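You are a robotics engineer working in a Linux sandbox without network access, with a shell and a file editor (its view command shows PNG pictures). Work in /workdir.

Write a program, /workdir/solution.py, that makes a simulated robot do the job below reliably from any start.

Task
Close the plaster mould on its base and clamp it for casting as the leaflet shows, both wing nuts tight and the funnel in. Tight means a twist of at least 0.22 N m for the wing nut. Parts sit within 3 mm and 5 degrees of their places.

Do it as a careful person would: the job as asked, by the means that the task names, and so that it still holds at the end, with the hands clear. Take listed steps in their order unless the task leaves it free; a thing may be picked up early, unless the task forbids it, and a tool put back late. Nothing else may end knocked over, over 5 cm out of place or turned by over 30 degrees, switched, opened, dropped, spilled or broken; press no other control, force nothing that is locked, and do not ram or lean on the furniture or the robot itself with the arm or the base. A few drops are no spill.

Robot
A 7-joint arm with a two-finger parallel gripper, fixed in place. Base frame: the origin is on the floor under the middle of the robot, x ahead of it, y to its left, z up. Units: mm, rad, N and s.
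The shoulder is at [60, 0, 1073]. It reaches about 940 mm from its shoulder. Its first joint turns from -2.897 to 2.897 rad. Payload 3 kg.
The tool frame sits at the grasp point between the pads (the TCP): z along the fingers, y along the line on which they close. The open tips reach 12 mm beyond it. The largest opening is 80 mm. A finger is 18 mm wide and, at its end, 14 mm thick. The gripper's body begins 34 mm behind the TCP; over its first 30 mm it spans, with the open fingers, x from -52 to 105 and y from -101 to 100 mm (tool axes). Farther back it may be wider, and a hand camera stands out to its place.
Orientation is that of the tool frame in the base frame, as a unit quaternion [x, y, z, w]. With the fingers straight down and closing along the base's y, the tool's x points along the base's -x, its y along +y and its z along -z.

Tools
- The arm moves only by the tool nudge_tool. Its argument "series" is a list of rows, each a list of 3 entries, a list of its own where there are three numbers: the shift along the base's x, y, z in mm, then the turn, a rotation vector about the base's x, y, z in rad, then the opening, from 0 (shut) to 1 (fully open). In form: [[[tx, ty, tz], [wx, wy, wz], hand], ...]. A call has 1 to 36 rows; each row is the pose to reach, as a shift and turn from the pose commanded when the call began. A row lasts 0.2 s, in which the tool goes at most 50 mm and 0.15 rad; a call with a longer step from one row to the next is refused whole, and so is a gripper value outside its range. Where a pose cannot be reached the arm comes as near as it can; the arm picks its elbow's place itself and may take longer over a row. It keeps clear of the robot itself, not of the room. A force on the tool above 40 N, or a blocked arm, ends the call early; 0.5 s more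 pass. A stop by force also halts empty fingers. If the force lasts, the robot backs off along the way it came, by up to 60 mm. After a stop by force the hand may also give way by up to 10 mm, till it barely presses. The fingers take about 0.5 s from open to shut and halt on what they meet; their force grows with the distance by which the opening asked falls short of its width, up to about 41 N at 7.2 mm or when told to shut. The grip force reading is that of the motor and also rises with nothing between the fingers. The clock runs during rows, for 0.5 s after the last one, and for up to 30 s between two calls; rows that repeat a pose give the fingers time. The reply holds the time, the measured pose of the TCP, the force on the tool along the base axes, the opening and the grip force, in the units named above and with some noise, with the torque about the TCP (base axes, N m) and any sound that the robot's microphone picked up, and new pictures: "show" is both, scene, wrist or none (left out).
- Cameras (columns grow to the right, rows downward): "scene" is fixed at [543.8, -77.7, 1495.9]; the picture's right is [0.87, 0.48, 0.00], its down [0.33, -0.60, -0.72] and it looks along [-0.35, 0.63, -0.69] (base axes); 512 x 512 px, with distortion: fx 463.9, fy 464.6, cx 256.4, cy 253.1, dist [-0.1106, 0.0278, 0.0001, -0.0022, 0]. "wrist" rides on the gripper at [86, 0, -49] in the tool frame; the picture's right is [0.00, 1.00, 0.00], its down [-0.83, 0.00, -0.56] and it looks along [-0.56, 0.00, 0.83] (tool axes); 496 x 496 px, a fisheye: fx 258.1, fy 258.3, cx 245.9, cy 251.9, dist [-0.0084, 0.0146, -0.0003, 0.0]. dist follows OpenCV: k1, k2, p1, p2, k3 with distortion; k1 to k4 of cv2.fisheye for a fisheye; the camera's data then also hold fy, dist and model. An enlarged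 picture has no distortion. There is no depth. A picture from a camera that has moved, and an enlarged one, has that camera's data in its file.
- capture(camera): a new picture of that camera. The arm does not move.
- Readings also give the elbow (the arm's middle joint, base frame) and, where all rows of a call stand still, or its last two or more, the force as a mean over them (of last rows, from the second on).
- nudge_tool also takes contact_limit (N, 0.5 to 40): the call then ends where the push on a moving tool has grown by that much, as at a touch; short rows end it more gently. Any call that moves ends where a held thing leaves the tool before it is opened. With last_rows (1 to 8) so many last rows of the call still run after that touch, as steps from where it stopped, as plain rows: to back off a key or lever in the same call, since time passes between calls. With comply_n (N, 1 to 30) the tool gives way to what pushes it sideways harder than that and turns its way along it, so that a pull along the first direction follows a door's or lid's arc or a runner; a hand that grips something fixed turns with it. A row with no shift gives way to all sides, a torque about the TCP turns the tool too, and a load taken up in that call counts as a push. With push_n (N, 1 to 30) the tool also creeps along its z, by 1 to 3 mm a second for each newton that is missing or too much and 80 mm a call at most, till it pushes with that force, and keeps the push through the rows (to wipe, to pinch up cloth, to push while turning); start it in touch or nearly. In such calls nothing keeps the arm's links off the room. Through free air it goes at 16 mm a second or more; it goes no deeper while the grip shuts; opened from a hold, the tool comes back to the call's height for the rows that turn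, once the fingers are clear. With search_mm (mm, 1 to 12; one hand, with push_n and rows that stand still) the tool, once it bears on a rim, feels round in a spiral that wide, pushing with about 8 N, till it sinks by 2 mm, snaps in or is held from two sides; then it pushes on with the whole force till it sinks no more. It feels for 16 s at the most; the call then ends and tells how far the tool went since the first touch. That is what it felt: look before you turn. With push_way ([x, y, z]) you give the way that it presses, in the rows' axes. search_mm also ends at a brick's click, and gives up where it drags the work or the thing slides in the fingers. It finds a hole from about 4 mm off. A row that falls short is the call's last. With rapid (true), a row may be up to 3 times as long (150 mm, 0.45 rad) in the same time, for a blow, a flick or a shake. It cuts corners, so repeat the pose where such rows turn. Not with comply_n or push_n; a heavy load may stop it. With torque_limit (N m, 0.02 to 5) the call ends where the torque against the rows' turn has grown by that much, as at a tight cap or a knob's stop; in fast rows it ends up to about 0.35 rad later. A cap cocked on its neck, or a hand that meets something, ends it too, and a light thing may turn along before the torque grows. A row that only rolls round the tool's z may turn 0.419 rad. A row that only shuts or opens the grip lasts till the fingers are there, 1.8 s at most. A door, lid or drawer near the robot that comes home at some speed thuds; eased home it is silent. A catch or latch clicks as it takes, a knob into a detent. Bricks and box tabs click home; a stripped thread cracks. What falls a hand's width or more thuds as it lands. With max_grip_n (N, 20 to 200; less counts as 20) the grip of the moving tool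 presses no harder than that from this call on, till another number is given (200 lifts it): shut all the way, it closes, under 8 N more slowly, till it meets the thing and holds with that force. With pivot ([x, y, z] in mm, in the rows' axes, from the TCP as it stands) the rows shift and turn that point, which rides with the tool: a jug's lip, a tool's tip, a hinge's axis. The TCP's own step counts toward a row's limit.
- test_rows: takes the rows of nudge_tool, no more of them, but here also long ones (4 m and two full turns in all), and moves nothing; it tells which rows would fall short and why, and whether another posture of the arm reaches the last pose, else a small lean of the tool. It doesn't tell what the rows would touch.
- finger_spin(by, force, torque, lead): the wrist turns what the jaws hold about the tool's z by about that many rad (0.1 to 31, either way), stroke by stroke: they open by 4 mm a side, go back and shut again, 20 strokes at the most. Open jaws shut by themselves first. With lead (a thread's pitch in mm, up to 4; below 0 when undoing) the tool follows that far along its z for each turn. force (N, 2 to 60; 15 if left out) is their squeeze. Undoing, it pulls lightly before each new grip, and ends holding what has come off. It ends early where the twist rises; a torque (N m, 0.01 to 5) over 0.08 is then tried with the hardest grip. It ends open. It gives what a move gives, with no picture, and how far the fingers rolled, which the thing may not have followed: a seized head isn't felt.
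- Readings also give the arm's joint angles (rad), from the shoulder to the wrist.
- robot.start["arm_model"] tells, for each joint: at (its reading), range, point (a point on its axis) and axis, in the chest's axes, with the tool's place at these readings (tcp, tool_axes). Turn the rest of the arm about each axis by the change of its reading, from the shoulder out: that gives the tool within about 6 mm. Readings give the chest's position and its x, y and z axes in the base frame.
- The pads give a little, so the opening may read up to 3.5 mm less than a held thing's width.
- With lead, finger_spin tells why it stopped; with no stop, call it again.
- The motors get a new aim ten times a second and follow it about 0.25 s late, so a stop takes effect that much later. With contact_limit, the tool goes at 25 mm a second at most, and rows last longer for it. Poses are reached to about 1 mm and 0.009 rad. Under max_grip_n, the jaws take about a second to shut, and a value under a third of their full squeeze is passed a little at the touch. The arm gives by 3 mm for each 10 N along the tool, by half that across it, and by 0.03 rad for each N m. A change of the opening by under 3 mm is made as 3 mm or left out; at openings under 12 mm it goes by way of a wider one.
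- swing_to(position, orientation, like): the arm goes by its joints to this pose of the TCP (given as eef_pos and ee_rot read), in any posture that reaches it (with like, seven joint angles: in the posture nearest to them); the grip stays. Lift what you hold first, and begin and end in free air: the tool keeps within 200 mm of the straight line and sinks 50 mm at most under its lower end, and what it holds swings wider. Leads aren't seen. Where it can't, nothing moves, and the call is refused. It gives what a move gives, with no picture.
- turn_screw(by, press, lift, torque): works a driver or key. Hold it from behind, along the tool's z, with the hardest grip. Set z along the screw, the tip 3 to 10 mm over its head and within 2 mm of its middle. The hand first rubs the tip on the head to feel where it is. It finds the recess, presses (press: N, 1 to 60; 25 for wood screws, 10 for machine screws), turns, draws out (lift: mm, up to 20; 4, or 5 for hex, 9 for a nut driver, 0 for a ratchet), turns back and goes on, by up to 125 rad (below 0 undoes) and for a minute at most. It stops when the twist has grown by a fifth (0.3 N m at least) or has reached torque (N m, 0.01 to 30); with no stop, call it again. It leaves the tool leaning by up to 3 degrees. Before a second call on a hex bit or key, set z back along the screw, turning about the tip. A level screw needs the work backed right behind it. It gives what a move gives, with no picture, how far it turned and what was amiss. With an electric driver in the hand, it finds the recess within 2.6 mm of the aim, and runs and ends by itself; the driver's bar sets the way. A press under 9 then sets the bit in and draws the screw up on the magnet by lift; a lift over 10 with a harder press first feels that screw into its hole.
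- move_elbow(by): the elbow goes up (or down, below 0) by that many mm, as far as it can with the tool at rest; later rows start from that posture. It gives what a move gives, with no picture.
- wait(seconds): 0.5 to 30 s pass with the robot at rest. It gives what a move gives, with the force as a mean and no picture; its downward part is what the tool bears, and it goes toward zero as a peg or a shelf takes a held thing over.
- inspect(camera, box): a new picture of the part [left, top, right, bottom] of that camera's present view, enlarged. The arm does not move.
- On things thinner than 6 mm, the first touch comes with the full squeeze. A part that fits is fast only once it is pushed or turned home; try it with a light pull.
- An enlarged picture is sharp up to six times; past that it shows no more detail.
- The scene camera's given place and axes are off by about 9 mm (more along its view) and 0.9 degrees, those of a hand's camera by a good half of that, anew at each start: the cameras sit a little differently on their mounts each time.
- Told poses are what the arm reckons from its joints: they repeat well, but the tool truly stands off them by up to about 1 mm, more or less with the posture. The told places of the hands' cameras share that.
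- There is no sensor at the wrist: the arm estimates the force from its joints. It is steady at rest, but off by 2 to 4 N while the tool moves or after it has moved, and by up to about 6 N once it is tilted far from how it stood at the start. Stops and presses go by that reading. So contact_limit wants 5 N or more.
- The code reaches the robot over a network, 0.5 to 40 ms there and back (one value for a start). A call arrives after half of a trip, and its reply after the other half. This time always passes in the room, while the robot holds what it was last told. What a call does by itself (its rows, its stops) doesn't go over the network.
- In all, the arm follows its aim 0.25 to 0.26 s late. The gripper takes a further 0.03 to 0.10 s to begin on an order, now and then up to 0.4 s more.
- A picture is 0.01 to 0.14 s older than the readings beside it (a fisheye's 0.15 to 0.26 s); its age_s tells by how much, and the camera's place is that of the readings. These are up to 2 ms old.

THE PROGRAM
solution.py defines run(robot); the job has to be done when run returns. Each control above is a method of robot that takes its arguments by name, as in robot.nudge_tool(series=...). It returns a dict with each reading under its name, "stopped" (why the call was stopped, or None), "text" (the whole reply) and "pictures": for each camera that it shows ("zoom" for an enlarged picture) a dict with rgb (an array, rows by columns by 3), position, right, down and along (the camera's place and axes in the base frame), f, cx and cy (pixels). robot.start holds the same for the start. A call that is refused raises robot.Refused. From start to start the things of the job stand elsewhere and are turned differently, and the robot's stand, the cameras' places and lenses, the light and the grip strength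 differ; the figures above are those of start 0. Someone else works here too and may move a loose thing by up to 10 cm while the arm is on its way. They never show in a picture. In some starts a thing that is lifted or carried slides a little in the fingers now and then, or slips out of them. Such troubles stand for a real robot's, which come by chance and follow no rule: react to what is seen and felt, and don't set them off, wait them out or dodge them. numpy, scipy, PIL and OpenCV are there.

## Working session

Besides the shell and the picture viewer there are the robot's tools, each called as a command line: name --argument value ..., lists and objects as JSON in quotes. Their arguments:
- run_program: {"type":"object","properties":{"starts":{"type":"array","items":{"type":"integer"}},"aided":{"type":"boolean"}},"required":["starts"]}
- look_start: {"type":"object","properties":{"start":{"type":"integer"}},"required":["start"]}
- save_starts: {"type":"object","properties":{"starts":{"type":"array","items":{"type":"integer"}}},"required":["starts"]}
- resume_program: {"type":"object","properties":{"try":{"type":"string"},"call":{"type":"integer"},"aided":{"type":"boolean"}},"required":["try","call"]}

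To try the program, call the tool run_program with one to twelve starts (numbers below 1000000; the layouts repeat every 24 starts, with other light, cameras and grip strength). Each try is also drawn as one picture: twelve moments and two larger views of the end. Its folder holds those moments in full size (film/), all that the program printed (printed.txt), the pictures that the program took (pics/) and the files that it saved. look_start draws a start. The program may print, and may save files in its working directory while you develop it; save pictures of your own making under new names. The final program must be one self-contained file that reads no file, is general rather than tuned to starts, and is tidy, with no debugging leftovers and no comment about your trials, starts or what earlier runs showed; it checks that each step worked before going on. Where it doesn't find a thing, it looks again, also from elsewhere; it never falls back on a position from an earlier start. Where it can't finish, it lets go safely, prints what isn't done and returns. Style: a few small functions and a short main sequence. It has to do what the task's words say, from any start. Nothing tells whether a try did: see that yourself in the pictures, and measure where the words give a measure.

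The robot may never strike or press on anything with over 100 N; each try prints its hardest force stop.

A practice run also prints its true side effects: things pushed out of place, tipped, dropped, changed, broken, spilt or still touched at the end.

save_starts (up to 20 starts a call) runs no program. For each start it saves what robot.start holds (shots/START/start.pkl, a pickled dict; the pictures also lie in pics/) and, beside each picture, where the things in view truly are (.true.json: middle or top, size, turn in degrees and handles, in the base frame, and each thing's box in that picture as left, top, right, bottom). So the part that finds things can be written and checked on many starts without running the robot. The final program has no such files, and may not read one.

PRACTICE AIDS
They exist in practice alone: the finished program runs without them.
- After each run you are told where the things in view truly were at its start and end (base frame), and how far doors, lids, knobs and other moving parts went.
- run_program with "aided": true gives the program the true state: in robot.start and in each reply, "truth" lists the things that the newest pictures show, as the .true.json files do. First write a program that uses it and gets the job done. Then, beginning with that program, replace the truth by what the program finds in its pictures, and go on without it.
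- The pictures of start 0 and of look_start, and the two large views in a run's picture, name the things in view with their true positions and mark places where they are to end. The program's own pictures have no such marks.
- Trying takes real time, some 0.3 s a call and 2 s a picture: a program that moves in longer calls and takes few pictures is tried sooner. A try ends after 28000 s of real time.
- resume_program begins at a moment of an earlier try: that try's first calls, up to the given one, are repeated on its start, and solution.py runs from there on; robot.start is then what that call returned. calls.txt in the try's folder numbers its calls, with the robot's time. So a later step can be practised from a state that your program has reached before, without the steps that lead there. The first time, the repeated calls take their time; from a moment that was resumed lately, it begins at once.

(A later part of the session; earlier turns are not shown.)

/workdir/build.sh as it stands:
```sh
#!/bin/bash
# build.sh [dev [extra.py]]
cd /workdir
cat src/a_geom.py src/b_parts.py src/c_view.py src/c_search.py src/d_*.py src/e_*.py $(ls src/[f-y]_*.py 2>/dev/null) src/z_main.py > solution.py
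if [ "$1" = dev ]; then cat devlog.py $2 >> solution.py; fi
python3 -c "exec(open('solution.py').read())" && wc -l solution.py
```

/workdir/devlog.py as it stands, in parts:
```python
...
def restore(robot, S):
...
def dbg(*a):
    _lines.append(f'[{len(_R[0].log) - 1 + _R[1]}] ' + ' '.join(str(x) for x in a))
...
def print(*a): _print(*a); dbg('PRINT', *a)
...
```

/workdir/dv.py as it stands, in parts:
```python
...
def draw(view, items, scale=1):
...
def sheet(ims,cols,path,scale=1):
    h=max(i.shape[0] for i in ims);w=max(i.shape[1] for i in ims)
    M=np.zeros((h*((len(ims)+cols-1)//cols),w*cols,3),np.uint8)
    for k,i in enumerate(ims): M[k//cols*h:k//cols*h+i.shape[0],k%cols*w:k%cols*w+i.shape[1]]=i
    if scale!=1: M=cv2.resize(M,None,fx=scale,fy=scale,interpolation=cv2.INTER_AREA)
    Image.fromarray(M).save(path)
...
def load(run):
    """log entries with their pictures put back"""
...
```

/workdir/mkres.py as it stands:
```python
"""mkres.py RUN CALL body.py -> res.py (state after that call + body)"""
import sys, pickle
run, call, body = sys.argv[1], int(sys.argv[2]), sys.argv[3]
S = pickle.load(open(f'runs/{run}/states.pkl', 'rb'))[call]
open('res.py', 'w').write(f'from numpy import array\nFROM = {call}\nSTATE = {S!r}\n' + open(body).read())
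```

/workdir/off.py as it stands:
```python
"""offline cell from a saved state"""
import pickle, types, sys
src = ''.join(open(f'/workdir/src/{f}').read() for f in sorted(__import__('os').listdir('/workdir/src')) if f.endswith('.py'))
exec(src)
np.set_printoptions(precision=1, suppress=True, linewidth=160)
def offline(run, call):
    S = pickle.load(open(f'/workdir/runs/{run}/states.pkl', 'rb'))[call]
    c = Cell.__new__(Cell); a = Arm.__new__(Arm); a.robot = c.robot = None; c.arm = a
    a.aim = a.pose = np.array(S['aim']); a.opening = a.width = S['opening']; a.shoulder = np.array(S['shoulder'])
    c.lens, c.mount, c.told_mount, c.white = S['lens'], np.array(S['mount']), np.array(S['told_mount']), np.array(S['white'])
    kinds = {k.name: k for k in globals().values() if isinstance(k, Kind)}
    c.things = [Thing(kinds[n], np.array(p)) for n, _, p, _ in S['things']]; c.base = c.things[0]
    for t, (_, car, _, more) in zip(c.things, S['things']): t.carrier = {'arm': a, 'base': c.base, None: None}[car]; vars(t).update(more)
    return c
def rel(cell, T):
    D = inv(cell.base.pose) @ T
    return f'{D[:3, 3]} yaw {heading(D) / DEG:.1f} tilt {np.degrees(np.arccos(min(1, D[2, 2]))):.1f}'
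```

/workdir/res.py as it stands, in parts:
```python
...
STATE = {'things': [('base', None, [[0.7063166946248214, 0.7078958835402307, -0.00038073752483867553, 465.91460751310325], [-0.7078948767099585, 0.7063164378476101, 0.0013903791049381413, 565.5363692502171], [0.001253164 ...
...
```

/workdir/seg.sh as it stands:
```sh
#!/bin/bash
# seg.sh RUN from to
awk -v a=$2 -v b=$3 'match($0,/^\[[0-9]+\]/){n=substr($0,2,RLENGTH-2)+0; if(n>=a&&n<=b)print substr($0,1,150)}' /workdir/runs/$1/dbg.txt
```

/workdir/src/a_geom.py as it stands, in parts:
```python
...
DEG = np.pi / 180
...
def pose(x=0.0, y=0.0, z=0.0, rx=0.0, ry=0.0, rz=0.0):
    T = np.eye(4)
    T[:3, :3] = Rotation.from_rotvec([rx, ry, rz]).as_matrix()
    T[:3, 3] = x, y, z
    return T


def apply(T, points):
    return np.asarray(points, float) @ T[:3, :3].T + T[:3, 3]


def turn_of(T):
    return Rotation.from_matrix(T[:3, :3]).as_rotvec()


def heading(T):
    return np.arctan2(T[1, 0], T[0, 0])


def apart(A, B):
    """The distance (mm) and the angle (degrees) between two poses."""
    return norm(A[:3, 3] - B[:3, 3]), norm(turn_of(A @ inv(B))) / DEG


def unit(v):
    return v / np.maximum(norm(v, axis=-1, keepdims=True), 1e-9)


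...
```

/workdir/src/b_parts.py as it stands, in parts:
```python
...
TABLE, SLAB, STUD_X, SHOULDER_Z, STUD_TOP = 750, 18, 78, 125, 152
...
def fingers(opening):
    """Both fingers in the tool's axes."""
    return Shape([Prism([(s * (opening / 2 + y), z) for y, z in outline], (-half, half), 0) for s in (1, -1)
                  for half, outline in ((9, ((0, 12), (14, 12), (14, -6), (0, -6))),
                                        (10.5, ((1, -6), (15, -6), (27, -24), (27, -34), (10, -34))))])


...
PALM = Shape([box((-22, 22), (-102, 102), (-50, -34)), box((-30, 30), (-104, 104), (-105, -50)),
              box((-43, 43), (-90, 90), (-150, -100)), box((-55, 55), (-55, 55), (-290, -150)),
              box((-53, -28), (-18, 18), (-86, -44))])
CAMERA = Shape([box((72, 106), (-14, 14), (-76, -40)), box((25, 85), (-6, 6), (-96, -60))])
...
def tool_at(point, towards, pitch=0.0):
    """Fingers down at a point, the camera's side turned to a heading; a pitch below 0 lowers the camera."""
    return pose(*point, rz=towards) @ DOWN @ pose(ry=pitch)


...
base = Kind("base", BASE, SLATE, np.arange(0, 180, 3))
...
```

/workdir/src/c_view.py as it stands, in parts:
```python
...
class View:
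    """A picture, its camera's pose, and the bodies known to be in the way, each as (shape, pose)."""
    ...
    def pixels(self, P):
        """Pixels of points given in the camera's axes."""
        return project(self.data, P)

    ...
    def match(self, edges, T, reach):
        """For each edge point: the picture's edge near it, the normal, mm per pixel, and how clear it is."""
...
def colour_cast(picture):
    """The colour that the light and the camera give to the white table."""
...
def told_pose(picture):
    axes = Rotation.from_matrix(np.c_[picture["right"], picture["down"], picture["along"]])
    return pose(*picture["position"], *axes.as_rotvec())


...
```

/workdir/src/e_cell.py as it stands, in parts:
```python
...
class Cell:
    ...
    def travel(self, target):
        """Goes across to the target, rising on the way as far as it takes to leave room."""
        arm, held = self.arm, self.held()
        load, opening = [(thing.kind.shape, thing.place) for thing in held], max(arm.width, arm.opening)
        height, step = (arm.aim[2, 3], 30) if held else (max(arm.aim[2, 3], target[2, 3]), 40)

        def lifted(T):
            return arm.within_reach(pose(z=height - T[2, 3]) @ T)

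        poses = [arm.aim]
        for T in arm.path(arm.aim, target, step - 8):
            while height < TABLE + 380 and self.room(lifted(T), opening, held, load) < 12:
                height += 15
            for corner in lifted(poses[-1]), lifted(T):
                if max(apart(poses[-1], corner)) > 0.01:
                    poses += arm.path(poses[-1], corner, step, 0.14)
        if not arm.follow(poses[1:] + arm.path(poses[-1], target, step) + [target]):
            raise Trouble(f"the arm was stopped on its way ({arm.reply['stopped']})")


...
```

resume_program --try "018_start9" --call 169 --aided true

```text
start 9: the program ran to its end; ended at 438 s after 57 calls; force stops 0; side effects: none; picture: runs/020_start9/film.png
truly, at the start (base frame, mm): plaster foot plug middle [246.0, 605.0, 761.0], turned 90.0 degrees; plaster mould half middle [375.0, 792.0, 802.0], turned -102.0 degrees; plaster mould half middle [557.0, 657.0, 802.0], turned -47.0 degrees; mould yoke middle [623.0, 304.0, 773.0], turned 43.0 degrees; mould yoke middle [567.0, 429.0, 773.0], turned 94.0 degrees; plaster collar middle [143.0, 704.0, 763.0], turned -76.0 degrees; clamp bar middle [368.0, 456.0, 758.0], turned -35.0 degrees; slip funnel middle [261.0, 749.0, 788.0], turned 119.0 degrees; wing nut middle [291.0, 695.0, 791.0], turned 29.0 degrees; wing nut middle [314.0, 653.0, 791.0], turned 29.0 degrees; casting base middle [467.0, 566.0, 835.0], turned -45.0 degrees; funnel rest middle [285.0, 706.0, 768.0], turned -61.0 degrees
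truly, at the end (base frame, mm): plaster mould half middle [454.0, 553.0, 820.0], turned 135.0 degrees; plaster mould half middle [480.0, 580.0, 820.0], turned -45.0 degrees; mould yoke middle [496.0, 538.0, 864.0], turned 136.0 degrees; mould yoke middle [438.0, 595.0, 864.0], turned 135.0 degrees; plaster collar middle [467.0, 566.0, 881.0], turned -76.0 degrees; clamp bar middle [467.0, 566.0, 902.0], turned -45.0 degrees; slip funnel middle [261.0, 749.0, 788.0], turned 119.0 degrees; wing nut middle [396.0, 724.0, 758.0], turned 70.0 degrees; wing nut middle [314.0, 653.0, 791.0], turned 29.0 degrees; spares box back clip middle [954.0, 487.0, 836.0], turned to 0.0 degrees (shut 0.0, open 120.0); casting base middle [467.0, 566.0, 835.0], turned -45.0 degrees; blue picture tile middle [792.0, 212.0, 757.0], turned -140.0 degrees; red picture tile middle [728.0, 141.0, 757.0], turned 140.0 degrees; leaflet middle [700.0, 765.0, 883.0], turned -51.0 degrees
truly, parts that move: spares box back clip turns from 0 (shut) to 120 (open) degrees: 0 at the start, 0 to 0 on the way, 0 at the end
```

```bash
cd /workdir && cut -c1-220 runs/020_start9/dbg.txt; ls runs/020_start9/pics | grep png
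```

```text
[173] look -90
[175] look 0
[176] test every row is in reach
[182] pitch 40 model touch 15.0 real 85.7 [1.4, 0.3, 0.9] [-0.08, 0.04, 0.2] 8.941936988590756 [170.0, 281.1, 1197.9] [1.398, 0.995, -0.82, 1.744, 1.906, 0.384, 1.82]
[184] test every row is in reach
[187] pitch 50 model touch 14.7 real 85.7 [1.5, -1.7, 1.6] [0.08, 0.21, 0.38] 8.881225531990648 [164.2, 285.9, 1191.9] [1.428, 1.023, -0.864, 1.754, 2.349, 0.426, 1.459]
[189] test every row is in reach
[192] pitch 60 model touch 23.9 real 94.3 [1.6, -0.7, 0.7] [0.03, 0.04, 0.4] 9.037812379697247 [152.0, 291.2, 1189.0] [1.482, 1.044, -0.934, 1.813, 2.691, 0.55, 1.22]
[195] test every row is in reach
[198] pitch 70 model touch 34.7 real 148.8 [1.1, 0.2, -0.3] [0.05, -0.1, 0.33] 9.019719872863991 [130.0, 289.0, 1208.0] [1.576, 1.005, -1.045, 1.911, 2.859, 0.661, 1.124]
[200] test every row is in reach
[203] pitch 80 model touch 44.5 real 239.9 [0.7, -0.5, 0.4] [-0.03, -0.04, 0.26] 9.182476916813371 [121.1, 256.1, 1267.0] [1.623, 0.801, -1.114, 1.976, 2.864, 0.684, 1.0]
[205] test would fall short: row 1 (row 1: joint 5, 7 at its end (1 is at the shoulder); short by 1.0 mm and 1.658 rad; another posture of the arm reaches the la
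[209] pitch -20 model touch 14.4 real 209.5 [0.0, -1.2, 0.4] [0.11, -0.12, 0.2] 9.226826263818026 [168.0, 237.9, 1268.9] [1.414, 0.768, -0.995, 1.745, 1.168, 0.803, -0.785]
[211] test every row is in reach
[214] pitch -30 model touch 18.3 real 213.7 [1.5, 0.1, 1.8] [-0.1, 0.14, 0.1] 9.072682320816028 [162.1, 230.1, 1281.0] [1.421, 0.709, -0.942, 1.822, 1.377, 0.635, -0.998]
[217] test every row is in reach
[220] pitch -40 model touch 37.4 real 232.6 [0.1, -1.4, 0.5] [0.1, -0.03, 0.3] 9.094692448547516 [159.0, 216.1, 1297.2] [1.415, 0.637, -0.902, 1.866, 1.641, 0.532, -1.274]
[222] test every row is in reach
[225] pitch -50 model touch 55.4 real 250.7 [0.2, 0.3, 0.4] [-0.06, 0.0, 0.24] 8.925852910061217 [155.8, 208.2, 1306.1] [1.428, 0.597, -0.904, 1.887, 1.946, 0.511, -1.573]
[226] cpu 1
206_wrist.png
208_wrist.png
229_scene.png
253_scene.png
```

```bash
cd /workdir && python3 - <<'EOF'
import pickle, numpy as np
from scipy.spatial.transform import Rotation as R
L = pickle.load(open('runs/020_start9/log.pkl','rb'))
for i in range(0, 22):
    n,k,r = L[i]; print(i+169, n, len(k.get('series',[])), np.round(k['series'][-1][0],1) if 'series' in k else '', np.round(k['series'][-1][1],2) if 'series' in k else '', r.get('eef_pos'), r.get('ee_rot'), (r.get('stopped') or '')[:60])
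print(L[9][2]['text'])
EOF
```

```text
169 start 0   [367.9, 647.6, 942.3] [0.998, 0.058, 0.002, 0.0] stopped in row 15: the held thing left the tool; the command
170 wait 0   [367.9, 647.6, 942.2] [0.998, 0.058, 0.001, 0.0] 
171 nudge_tool 5 [ 0.  0. 60.] [-0. -0.  0.] [368.0, 647.4, 1002.3] [0.998, 0.058, 0.001, 0.0] 
172 nudge_tool 22 [-0.2  0.1 -4.1] [ 0.    0.   -2.48] [368.1, 647.4, 997.9] [-0.382, 0.924, -0.002, 0.002] 
173 capture 0   None None 
174 nudge_tool 15 [0. 0. 0.] [0.   0.   1.57] [367.8, 647.2, 997.6] [0.923, -0.384, 0.002, -0.002] 
175 capture 0   None None 
176 test_rows 1 [ 288.7 -244.8 -143.5] [-0.   -0.77  1.5 ] None None 
177 nudge_tool 36 [ 247.5 -209.8    0. ] [ 0.24 -0.7   2.16] [614.7, 437.9, 998.0] [0.713, 0.637, 0.219, -0.195] 
178 nudge_tool 36 [ 39.1 -33.2   0. ] [ 0.02 -0.13 -2.59] [651.1, 406.6, 997.7] [0.209, 0.919, 0.074, -0.326] 
179 nudge_tool 36 [  2.1  -1.8 -64.5] [-0.01  0.   -0.9 ] [650.4, 405.7, 997.0] [0.206, 0.919, 0.073, -0.327] 
180 nudge_tool 28 [  0.    0.  -79.1] [0.   0.   2.82] [649.9, 405.8, 950.5] [0.895, 0.292, 0.321, -0.105] 
181 nudge_tool 3 [  0.    0.  -64.4] [-0.  0.  0.] [651.1, 405.8, 885.3] [0.895, 0.29, 0.322, -0.104] 
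182 nudge_tool 35 [  0.   0. -50.] [-0.  0.  0.] [650.8, 405.5, 835.7] [0.895, 0.291, 0.321, -0.104] 
183 nudge_tool 4 [  0.    0.  114.4] [-0.  0.  0.] [650.5, 405.3, 950.4] [0.895, 0.291, 0.321, -0.104] 
184 test_rows 1 [0. 0. 0.] [ 0.12 -0.12  0.  ] None None 
185 nudge_tool 4 [0. 0. 0.] [ 0.12 -0.12  0.  ] [651.0, 405.3, 950.2] [0.866, 0.278, 0.393, -0.139] 
186 nudge_tool 3 [  0.    0.  -64.8] [-0. -0.  0.] [650.2, 405.4, 885.2] [0.866, 0.278, 0.393, -0.139] 
187 nudge_tool 35 [  0.   0. -50.] [-0. -0.  0.] [650.9, 405.5, 835.7] [0.866, 0.278, 0.392, -0.139] 
188 nudge_tool 4 [  0.    0.  114.8] [-0. -0.  0.] [650.5, 405.5, 950.0] [0.866, 0.278, 0.392, -0.139] 
189 test_rows 1 [0. 0. 0.] [ 0.12 -0.12  0.  ] None None 
190 nudge_tool 4 [0. 0. 0.] [ 0.12 -0.12  0.  ] [651.0, 405.9, 950.1] [0.831, 0.26, 0.459, -0.177] 
time: 330.9
eef_pos: [651.1, 406.6, 997.7]
ee_rot: [0.209, 0.919, 0.074, -0.326]
ft_force: [-0.5, 0.6, -1.0]
moment: [0.09, -0.04, 0.13]
gripper_width: 39.8
gripper_force: 0.0
joint angles: [0.421, 1.187, 0.068, 0.407, 0.496, 1.957, 1.0]
elbow: [353.1, 137.0, 1115.0]
out of reach, approached as far as the arm can: row 19 (row 19: the arm is stretched; short by 1.0 mm and 0.122 rad)
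joints allow a turn about the tool's z of: [1.047, -4.712]
chest position: [-0.1, 0.1, 1072.9]
chest axes: [[1.0, 0.0, 0.0], [0.0, 1.0, 0.0], [0.0, 0.0, 1.0]]
```

```bash
cd /workdir && cp -r src src_v1 && python3 - <<'EOF'
import re
p='src/a_geom.py'; s=open(p).read()
s=s.replace('''def apart(A, B):''','''def nudged(T, shift=(0, 0, 0), turn=(0, 0, 0)):
    """The pose shifted, and turned about its own origin, in the room's axes."""
    return pose(*T[:3, 3] + shift, *turn) @ pose(*-T[:3, 3]) @ T


def tilt(T, up=1):
    """The angle between the pose's z axis and straight up (or down, for -1)."""
    return np.arccos(np.clip(up * T[2, 2], -1, 1))


def righted(T, left=0.0, up=1):
    """The pose turned the shortest way till only so much of its tilt is left."""
    return nudged(T, turn=unit(np.cross(T[:3, 2], [0, 0, up])) * max(0, tilt(T, up) - left))


def apart(A, B):''')
open(p,'w').write(s)
EOF
cat > src/d_arm.py <<'EOF'


# ---------------------------------------------------------------- the arm

class Arm:
    def __init__(self, robot):
        self.robot = robot
        self.note(robot.start)
        self.aim, self.opening = self.pose, min(robot.start["gripper_width"], 80)
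        self.shoulder = np.add(robot.start["chest position"], robot.start["arm_model"]["point"][1])

    def note(self, reply):
        self.width, self.stop = reply["gripper_width"], reply.get("stopped") or ""
        self.pose = pose(*reply["eef_pos"], *Rotation.from_quat(reply["ee_rot"]).as_rotvec())

    def bearing(self, T):
        return np.arctan2(*(T[:2, 3] - self.shoulder[:2])[::-1])

    def twist(self, T):
        """How far the hand, if set upright, is turned from 'camera towards the robot'."""
        return (heading(righted(T, up=-1)) - self.bearing(T) - 45 * DEG) % (2 * np.pi) - 135 * DEG

    def posture(self, T):
        """The reach to spare, and how much the hand's lean adds to the twist of the wrist."""
        to_shoulder = self.shoulder - T[:3, 3] + 207 * T[:3, 2]
        x, y, z = to_shoulder @ T[:3, :3]
        span = np.hypot(np.hypot(x, y) - 88, z)
        x, y, _ = (to_shoulder / 2 + [0, 0, np.sqrt(max(360 ** 2 - span ** 2 / 4, 0))]) @ T[:3, :3]
        return 712 - span, wrapped(np.arctan2(y, x) - self.twist(T))

    def strain(self, T):
        """0 for an easy pose, more near the limits of reach and twist, infinite beyond them."""
        spare, added = self.posture(T)
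        twist, added = self.twist(T) / DEG - 45, added / DEG
        slack = min(151 - abs(twist + added), 163 - abs(twist), 70 - abs(added))
        return np.inf if min(spare, slack) < 0 else max(0, 3 - spare / 8) + max(0, 3 - slack / 5)

    def within_reach(self, T):
        """The pose, drawn in towards the shoulder if need be."""
        return pose(*unit((self.shoulder - T[:3, 3]) * [1, 1, 0]) * 1.2 * max(0, 4 - self.posture(T)[0])) @ T

    def path(self, start, end, step=40, turn_step=0.13):
        """Poses along a straight line, turning the way that the wrist allows."""
        swing = self.bearing(end) + self.twist(end) - self.bearing(start) - self.twist(start)
        lean, shift = turn_of(pose(rz=-swing) @ end @ inv(start)), end[:3, 3] - start[:3, 3]
        n = int(max(norm(shift) / step, (abs(swing) + norm(lean)) / turn_step)) + 1
        return [nudged(nudged(start, turn=s * lean), s * shift, (0, 0, s * swing)) for s in np.arange(1, n + 1) / n]

    def follow(self, poses, **limits):
        """Moves through the poses; tells whether it got to the last one."""
        for leg in (poses[i:i + 36] for i in range(0, len(poses), 36)):
            rows = [[(T[:3, 3] - self.aim[:3, 3]).tolist(), turn_of(T @ inv(self.aim)).tolist(), float(self.opening) / 80]
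                    for T in leg]
            self.note(self.robot.nudge_tool(series=rows, **limits))
            if not self.stop and np.greater(apart(self.pose, leg[-1]), (8, 4)).any():
                self.stop = "the arm fell short"
            self.aim = self.pose if self.stop else leg[-1]
            if self.stop:
                return False
        return True

    def move(self, target, step=40, **limits):
        """A straight move. Open fingers that brush past a thing may report it as lost; the move then goes on."""
        for _ in range(3):
            if self.follow(self.path(self.aim, target, step) + [target], **limits):
                return True
            if not (self.opening and "left the tool" in self.stop):
                break
        return False

    def go(self, target, step=10, **limits):
        """A short, exact move: it makes up for how far the tool now stands off its aim."""
        return self.move(target @ inv(self.pose) @ self.aim, step, **limits)

    def rise(self, height, step=20, **limits):
        return self.move(self.within_reach(pose(z=height) @ self.aim), step, **limits)

    def jaws(self, opening):
        self.opening = opening
        self.follow([self.aim] * 3)
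EOF
python3 - <<'EOF'
p='/workdir/src/a_geom.py'; s=open(p).read()
s=s.replace('''def nudged(T,''','''def wrapped(angle, period=2 * np.pi):
    return (angle + period / 2) % period - period / 2


def nudged(T,''')
open(p,'w').write(s)
p='/workdir/src/e_cell.py'; s=open(p).read()
s=s.replace("({arm.reply['stopped']})","({arm.stop})")
open(p,'w').write(s)
EOF
cat > x1.py <<'EOF'
def trial(robot):
    cell = restore(robot, STATE); arm = cell.arm; B = cell.base.pose
    arm.rise(60); arm.opening = 40
    for h, pitches in (0, (-20, -30, -40, -50)), (180, (40, 50, 60, 70, 80)):
        cell.travel(B @ tool_at((190, 0, 130), h * DEG))
        for p in pitches:
            T = B @ tool_at((190, 0, 85), h * DEG, p * DEG)
            dbg(arm.move(T), arm.strain(T), np.array(arm.posture(T)) / [1, DEG], arm.twist(T) / DEG)
            low = min(apply(T, s.skin)[:, 2].min() for s in (PALM, CAMERA, fingers(40)))
            arm.move(pose(z=TABLE - low + 25) @ T)
            arm.move(pose(z=TABLE - low - 25) @ T, 1.5, contact_limit=6); r = robot.log[-1][2]
            dbg('pitch', p, 'model touch', round(T[2, 3] - low, 1), 'real', round(arm.pose[2, 3] - TABLE, 1), r['ft_force'], r['moment'], round(apart(arm.pose, T)[1], 1), r['elbow'], r['joint angles'])
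            arm.move(T)
            if p in (60, -30): robot.capture(camera='scene')
EOF
python3 mkres.py 018_start9 169 x1.py && ./build.sh dev res.py
```

```text
1182 solution.py
```

resume_program --try "018_start9" --call 169

```text
start 9: the program ran to its end; ended at 399 s after 42 calls; force stops 0; side effects: none; picture: runs/021_start9/film.png
truly, at the start (base frame, mm): plaster foot plug middle [246.0, 605.0, 761.0], turned 90.0 degrees; plaster mould half middle [375.0, 792.0, 802.0], turned -102.0 degrees; plaster mould half middle [557.0, 657.0, 802.0], turned -47.0 degrees; mould yoke middle [623.0, 304.0, 773.0], turned 43.0 degrees; mould yoke middle [567.0, 429.0, 773.0], turned 94.0 degrees; plaster collar middle [143.0, 704.0, 763.0], turned -76.0 degrees; clamp bar middle [368.0, 456.0, 758.0], turned -35.0 degrees; slip funnel middle [261.0, 749.0, 788.0], turned 119.0 degrees; wing nut middle [291.0, 695.0, 791.0], turned 29.0 degrees; wing nut middle [314.0, 653.0, 791.0], turned 29.0 degrees; casting base middle [467.0, 566.0, 835.0], turned -45.0 degrees; funnel rest middle [285.0, 706.0, 768.0], turned -61.0 degrees
truly, at the end (base frame, mm): plaster mould half middle [454.0, 553.0, 820.0], turned 135.0 degrees; plaster mould half middle [480.0, 580.0, 820.0], turned -45.0 degrees; mould yoke middle [496.0, 538.0, 864.0], turned 136.0 degrees; mould yoke middle [438.0, 595.0, 864.0], turned 135.0 degrees; plaster collar middle [467.0, 566.0, 881.0], turned -76.0 degrees; clamp bar middle [467.0, 566.0, 902.0], turned -45.0 degrees; slip funnel middle [261.0, 749.0, 788.0], turned 119.0 degrees; wing nut middle [396.0, 724.0, 758.0], turned 70.0 degrees; wing nut middle [314.0, 653.0, 791.0], turned 29.0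 degrees; casting base middle [467.0, 566.0, 835.0], turned -45.0 degrees; red picture tile middle [728.0, 141.0, 757.0], turned 140.0 degrees; leaflet middle [700.0, 765.0, 883.0], turned -51.0 degrees; spares box back clip middle [954.0, 487.0, 836.0], turned to 0.0 degrees (shut 0.0, open 120.0); yellow picture tile middle [926.0, 205.0, 757.0], turned 125.0 degrees; orange picture tile middle [799.0, 78.0, 757.0], turned 55.0 degrees; funnel rest middle [285.0, 705.0, 768.0], turned -61.0 degrees
truly, parts that move: spares box back clip turns from 0 (shut) to 120 (open) degrees: 0 at the start, 0 to 0 on the way, 0 at the end
```

```bash
cd /workdir && cut -c1-220 runs/021_start9/dbg.txt; ls runs/021_start9/pics | grep png
```

```text
[173] True 0 [97.  15.4] 96.33968631421294
[175] pitch -20 model touch 14.4 real 14.8 [0.2, 0.7, 0.9] [-0.06, 0.0, 0.09] 0.2 [356.0, 88.0, 1178.8] [0.141, 1.023, 0.574, 1.508, -0.202, 0.81, -1.714]
[177] True 0 [88.5 21. ] 96.3359469019214
[179] pitch -30 model touch 18.2 real 15.6 [-0.8, 0.1, -0.5] [0.02, 0.02, -0.02] 0.3 [365.9, 70.1, 1161.0] [0.065, 1.089, 0.653, 1.464, -0.101, 0.874, -1.822]
[182] True 0 [78.6 25. ] 96.33202841918376
[184] pitch -40 model touch 37.4 real 23.7 [-1.3, -0.8, -1.2] [0.29, -0.14, 0.02] 0.2 [373.9, 55.0, 1141.8] [0.002, 1.162, 0.723, 1.391, -0.009, 0.986, -1.915]
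[186] True 0 [67.6 27.6] 96.32785269278345
[188] pitch -50 model touch 55.4 real 40.6 [0.0, 0.9, -0.5] [0.03, -0.1, 0.27] 0.5 [379.1, 41.0, 1127.8] [-0.056, 1.215, 0.787, 1.342, 0.075, 1.087, -1.972]
[191] True 0 [78.6 25. ] -83.66797158081623
[193] pitch 40 model touch 15.0 real 15.3 [0.8, 1.3, -0.8] [0.05, 0.09, 0.35] 0.6 [317.0, 176.1, 1171.1] [0.646, 1.016, -0.169, 1.335, 0.89, 1.194, 0.81]
[195] True 0 [67.6 27.6] -83.67214730721658
[197] pitch 50 model touch 14.6 real 15.0 [-0.1, 0.3, -0.9] [0.26, -0.08, 0.21] 0.4 [335.1, 159.9, 1148.0] [0.559, 1.086, -0.119, 1.244, 0.969, 1.337, 0.773]
[199] True 0 [55.7 28.8] -83.67667763020856
[201] pitch 60 model touch 23.8 real 22.4 [0.2, 0.2, 0.6] [0.1, -0.09, 0.18] 0.3 [349.8, 142.0, 1124.0] [0.464, 1.157, -0.038, 1.141, 0.991, 1.468, 0.775]
[204] True 0 [43.3 28.7] -83.68168923395302
[206] pitch 70 model touch 34.7 real 33.5 [-1.7, 1.2, -0.5] [0.3, -0.12, 0.22] 0.2 [361.1, 124.0, 1098.0] [0.382, 1.239, 0.04, 1.033, 1.025, 1.597, 0.799]
[208] True 0 [30.9 27.4] -83.68735400268264
[210] pitch 80 model touch 44.5 real 43.8 [-0.6, 1.0, -1.8] [0.34, 0.02, 0.39] 0.4 [367.0, 109.8, 1060.9] [0.312, 1.353, 0.126, 0.895, 1.061, 1.731, 0.841]
[211] cpu 0
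215_scene.png
239_scene.png
```

```bash
cd /workdir && cat > t1.py <<'EOF'
from off import *
from dv import *
L = load('021_start9'); ims = []
for n, k, r in L:
    if n == 'capture' and 'scene' in r['pictures']:
        p = r['pictures']['scene']; v = View(p, told_pose(p), colour_cast(p)); l = r['last']
        T = pose(*l['eef_pos'], *Rotation.from_quat(l['ee_rot']).as_rotvec())
        im = draw(v, [(PALM, T), (CAMERA, T)], 3); c = v.pixels(apply(inv(v.camera) @ T, [0, 0, -120])) * 3
        x, y = int(c[0]), int(c[1]); ims.append(im[max(0, y - 330):y + 330, max(0, x - 330):x + 330])
sheet(ims, 2, 'v/a.png')
EOF
python3 t1.py
```

```text
(no output)
```

View /workdir/v/a.png

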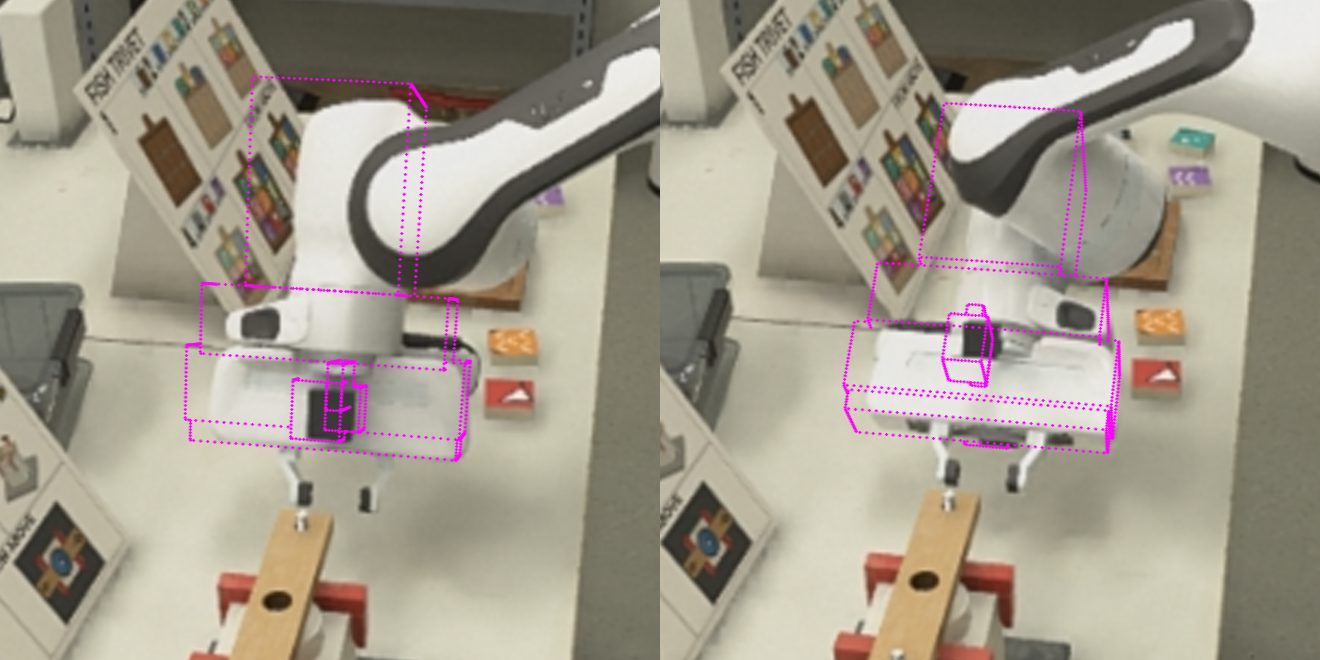

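```bash
cd /workdir && grep -n "missed" runs/018_start6/dbg.txt | head -2; ./seg.sh 018_start6 19 34 | grep -v "spot \(leaf\|bar\|rest\|mould\|yoke\|coll\|funn\|wing\)"; python3 - <<'EOF'
import pickle
L = pickle.load(open('/workdir/runs/018_start6/log.pkl','rb'))
for i in range(18, 30):
    n,k,r = L[i]; print(i, n, r.get('time'), r.get('eef_pos'), [t['centre'] for t in r.get('truth') or [] if 'plug' in t['name']])
import glob, re, collections, numpy as np
S = collections.defaultdict(list)
for f in glob.glob('/workdir/runs/01[78]_start*/dbg.txt'):
    for l in open(f):
        m = re.match(r'\[\d+\] spot (\D+) 1 (\S+) (next (\S+))?', l)
        if m and m[2] != '-': S['spot ' + m[1]].append(float(m[2])); S['next ' + m[1]].append(float(m[4] or 0))
        m = re.match(r'\[\d+\] measure (\D+?) +(\d\S+) by', l)
        if m: S['measure ' + m[1]].append(float(m[2]))
        m = re.match(r'\[\d+\] grasp (\D+?) \[.*\] (\S+) w', l)
        if m: S['grasp ' + m[1]].append(float(m[2]))
for k in sorted(S): print(k, len(S[k]), np.percentile(S[k], (0, 10, 50, 90, 100)).round(2))
EOF
```

```text
17:[26] PRINT Trying again, as the fingers missed the plug.
[19] spot plug 3 0.81 next 0.36 [-101.8 -143.3  -18. ] yaw -0.0 tilt 0.0 
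[19] PICK plug cost 0.0 lean 0 [-101.8 -143.3   -3.5] yaw 75.0 tilt 0.0 room 11 spare 185 twist 139
[21] spot plug 1 0.89 next 0.24 [-105.8 -143.7  -18.9] yaw -0.0 tilt 0.0 
[26] PRINT Trying again, as the fingers missed the plug.
[32] PICK plug cost 0.0 lean 0 [-105.8 -143.7   -4.4] yaw 75.0 tilt 0.0 room 11 spare 184 twist 139
[34] spot plug 1 0.18 next 0.17 [ -92.3 -157.3  -19. ] yaw -0.0 tilt 0.0 NONE
18 nudge_tool 37.8 [579.3, 395.6, 1047.9] [[257.0, 572.0, 761.0]]
19 capture None None [[257.0, 572.0, 761.0]]
20 nudge_tool 59.8 [257.0, 572.0, 817.6] [[224.0, 618.0, 761.0]]
21 inspect None None [[224.0, 618.0, 761.0]]
22 nudge_tool 61.9 [255.3, 574.1, 787.3] [[213.0, 634.0, 761.0]]
23 nudge_tool 63.8 [254.4, 574.7, 763.1] [[213.0, 634.0, 761.0]]
24 nudge_tool 65.7 [255.1, 574.8, 763.2] [[213.0, 634.0, 761.0]]
25 nudge_tool 67.2 [255.1, 574.8, 763.2] [[213.0, 634.0, 761.0]]
26 nudge_tool 68.1 [254.9, 574.2, 787.2] [[213.0, 634.0, 761.0]]
27 nudge_tool 75.3 [409.5, 579.9, 1068.0] [[213.0, 634.0, 761.0]]
28 capture None None [[213.0, 634.0, 761.0]]
29 nudge_tool 77.9 [225.7, 749.3, 1048.0] [[213.0, 634.0, 761.0]]
grasp bar 14 [0.87 0.88 0.89 0.94 0.94]
grasp collar 8 [0.8  0.81 0.88 0.93 0.94]
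grasp funnel 3 [0.75 0.76 0.79 0.81 0.82]
grasp mould half 30 [0.47 0.86 0.91 0.95 0.95]
grasp plug 15 [0.71 0.74 0.8  0.84 0.84]
grasp wing nut 14 [0.73 0.79 0.84 0.85 0.86]
grasp yoke 19 [0.87 0.9  0.92 0.95 0.96]
measure bar 8 [0.88 0.88 0.9  0.92 0.93]
measure base 154 [0.   0.75 0.84 0.93 0.96]
measure collar 8 [0.68 0.78 0.87 0.91 0.92]
measure funnel 3 [0.83 0.83 0.85 0.87 0.88]
measure mould half 19 [0.78 0.81 0.89 0.93 0.93]
measure plug 12 [0.61 0.74 0.87 0.9  0.91]
measure wing nut 157 [0.6  0.88 0.93 0.94 0.96]
measure yoke 19 [0.83 0.84 0.9  0.94 0.96]
next bar 11 [0.48 0.48 0.52 0.57 0.58]
next base 30 [0.21 0.24 0.3  0.39 0.55]
next collar 12 [0.19 0.23 0.26 0.28 0.31]
next funnel 3 [0.19 0.21 0.28 0.3  0.31]
next mould half 32 [0.26 0.29 0.35 0.41 0.51]
next plug 18 [0.17 0.22 0.24 0.28 0.29]
next wing nut 17 [0.57 0.59 0.65 0.67 0.68]
next yoke 21 [0.24 0.57 0.73 0.8  0.81]
spot bar 11 [0.85 0.85 0.9  0.92 0.93]
spot base 30 [0.27 0.35 0.72 0.75 0.77]
spot collar 12 [0.19 0.83 0.92 0.95 0.95]
spot funnel 3 [0.82 0.82 0.83 0.85 0.86]
spot mould half 32 [0.31 0.82 0.91 0.95 0.96]
spot plug 18 [0.18 0.83 0.88 0.92 0.93]
spot wing nut 17 [0.75 0.77 0.83 0.84 0.85]
spot yoke 21 [0.79 0.88 0.93 0.95 0.97]
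```

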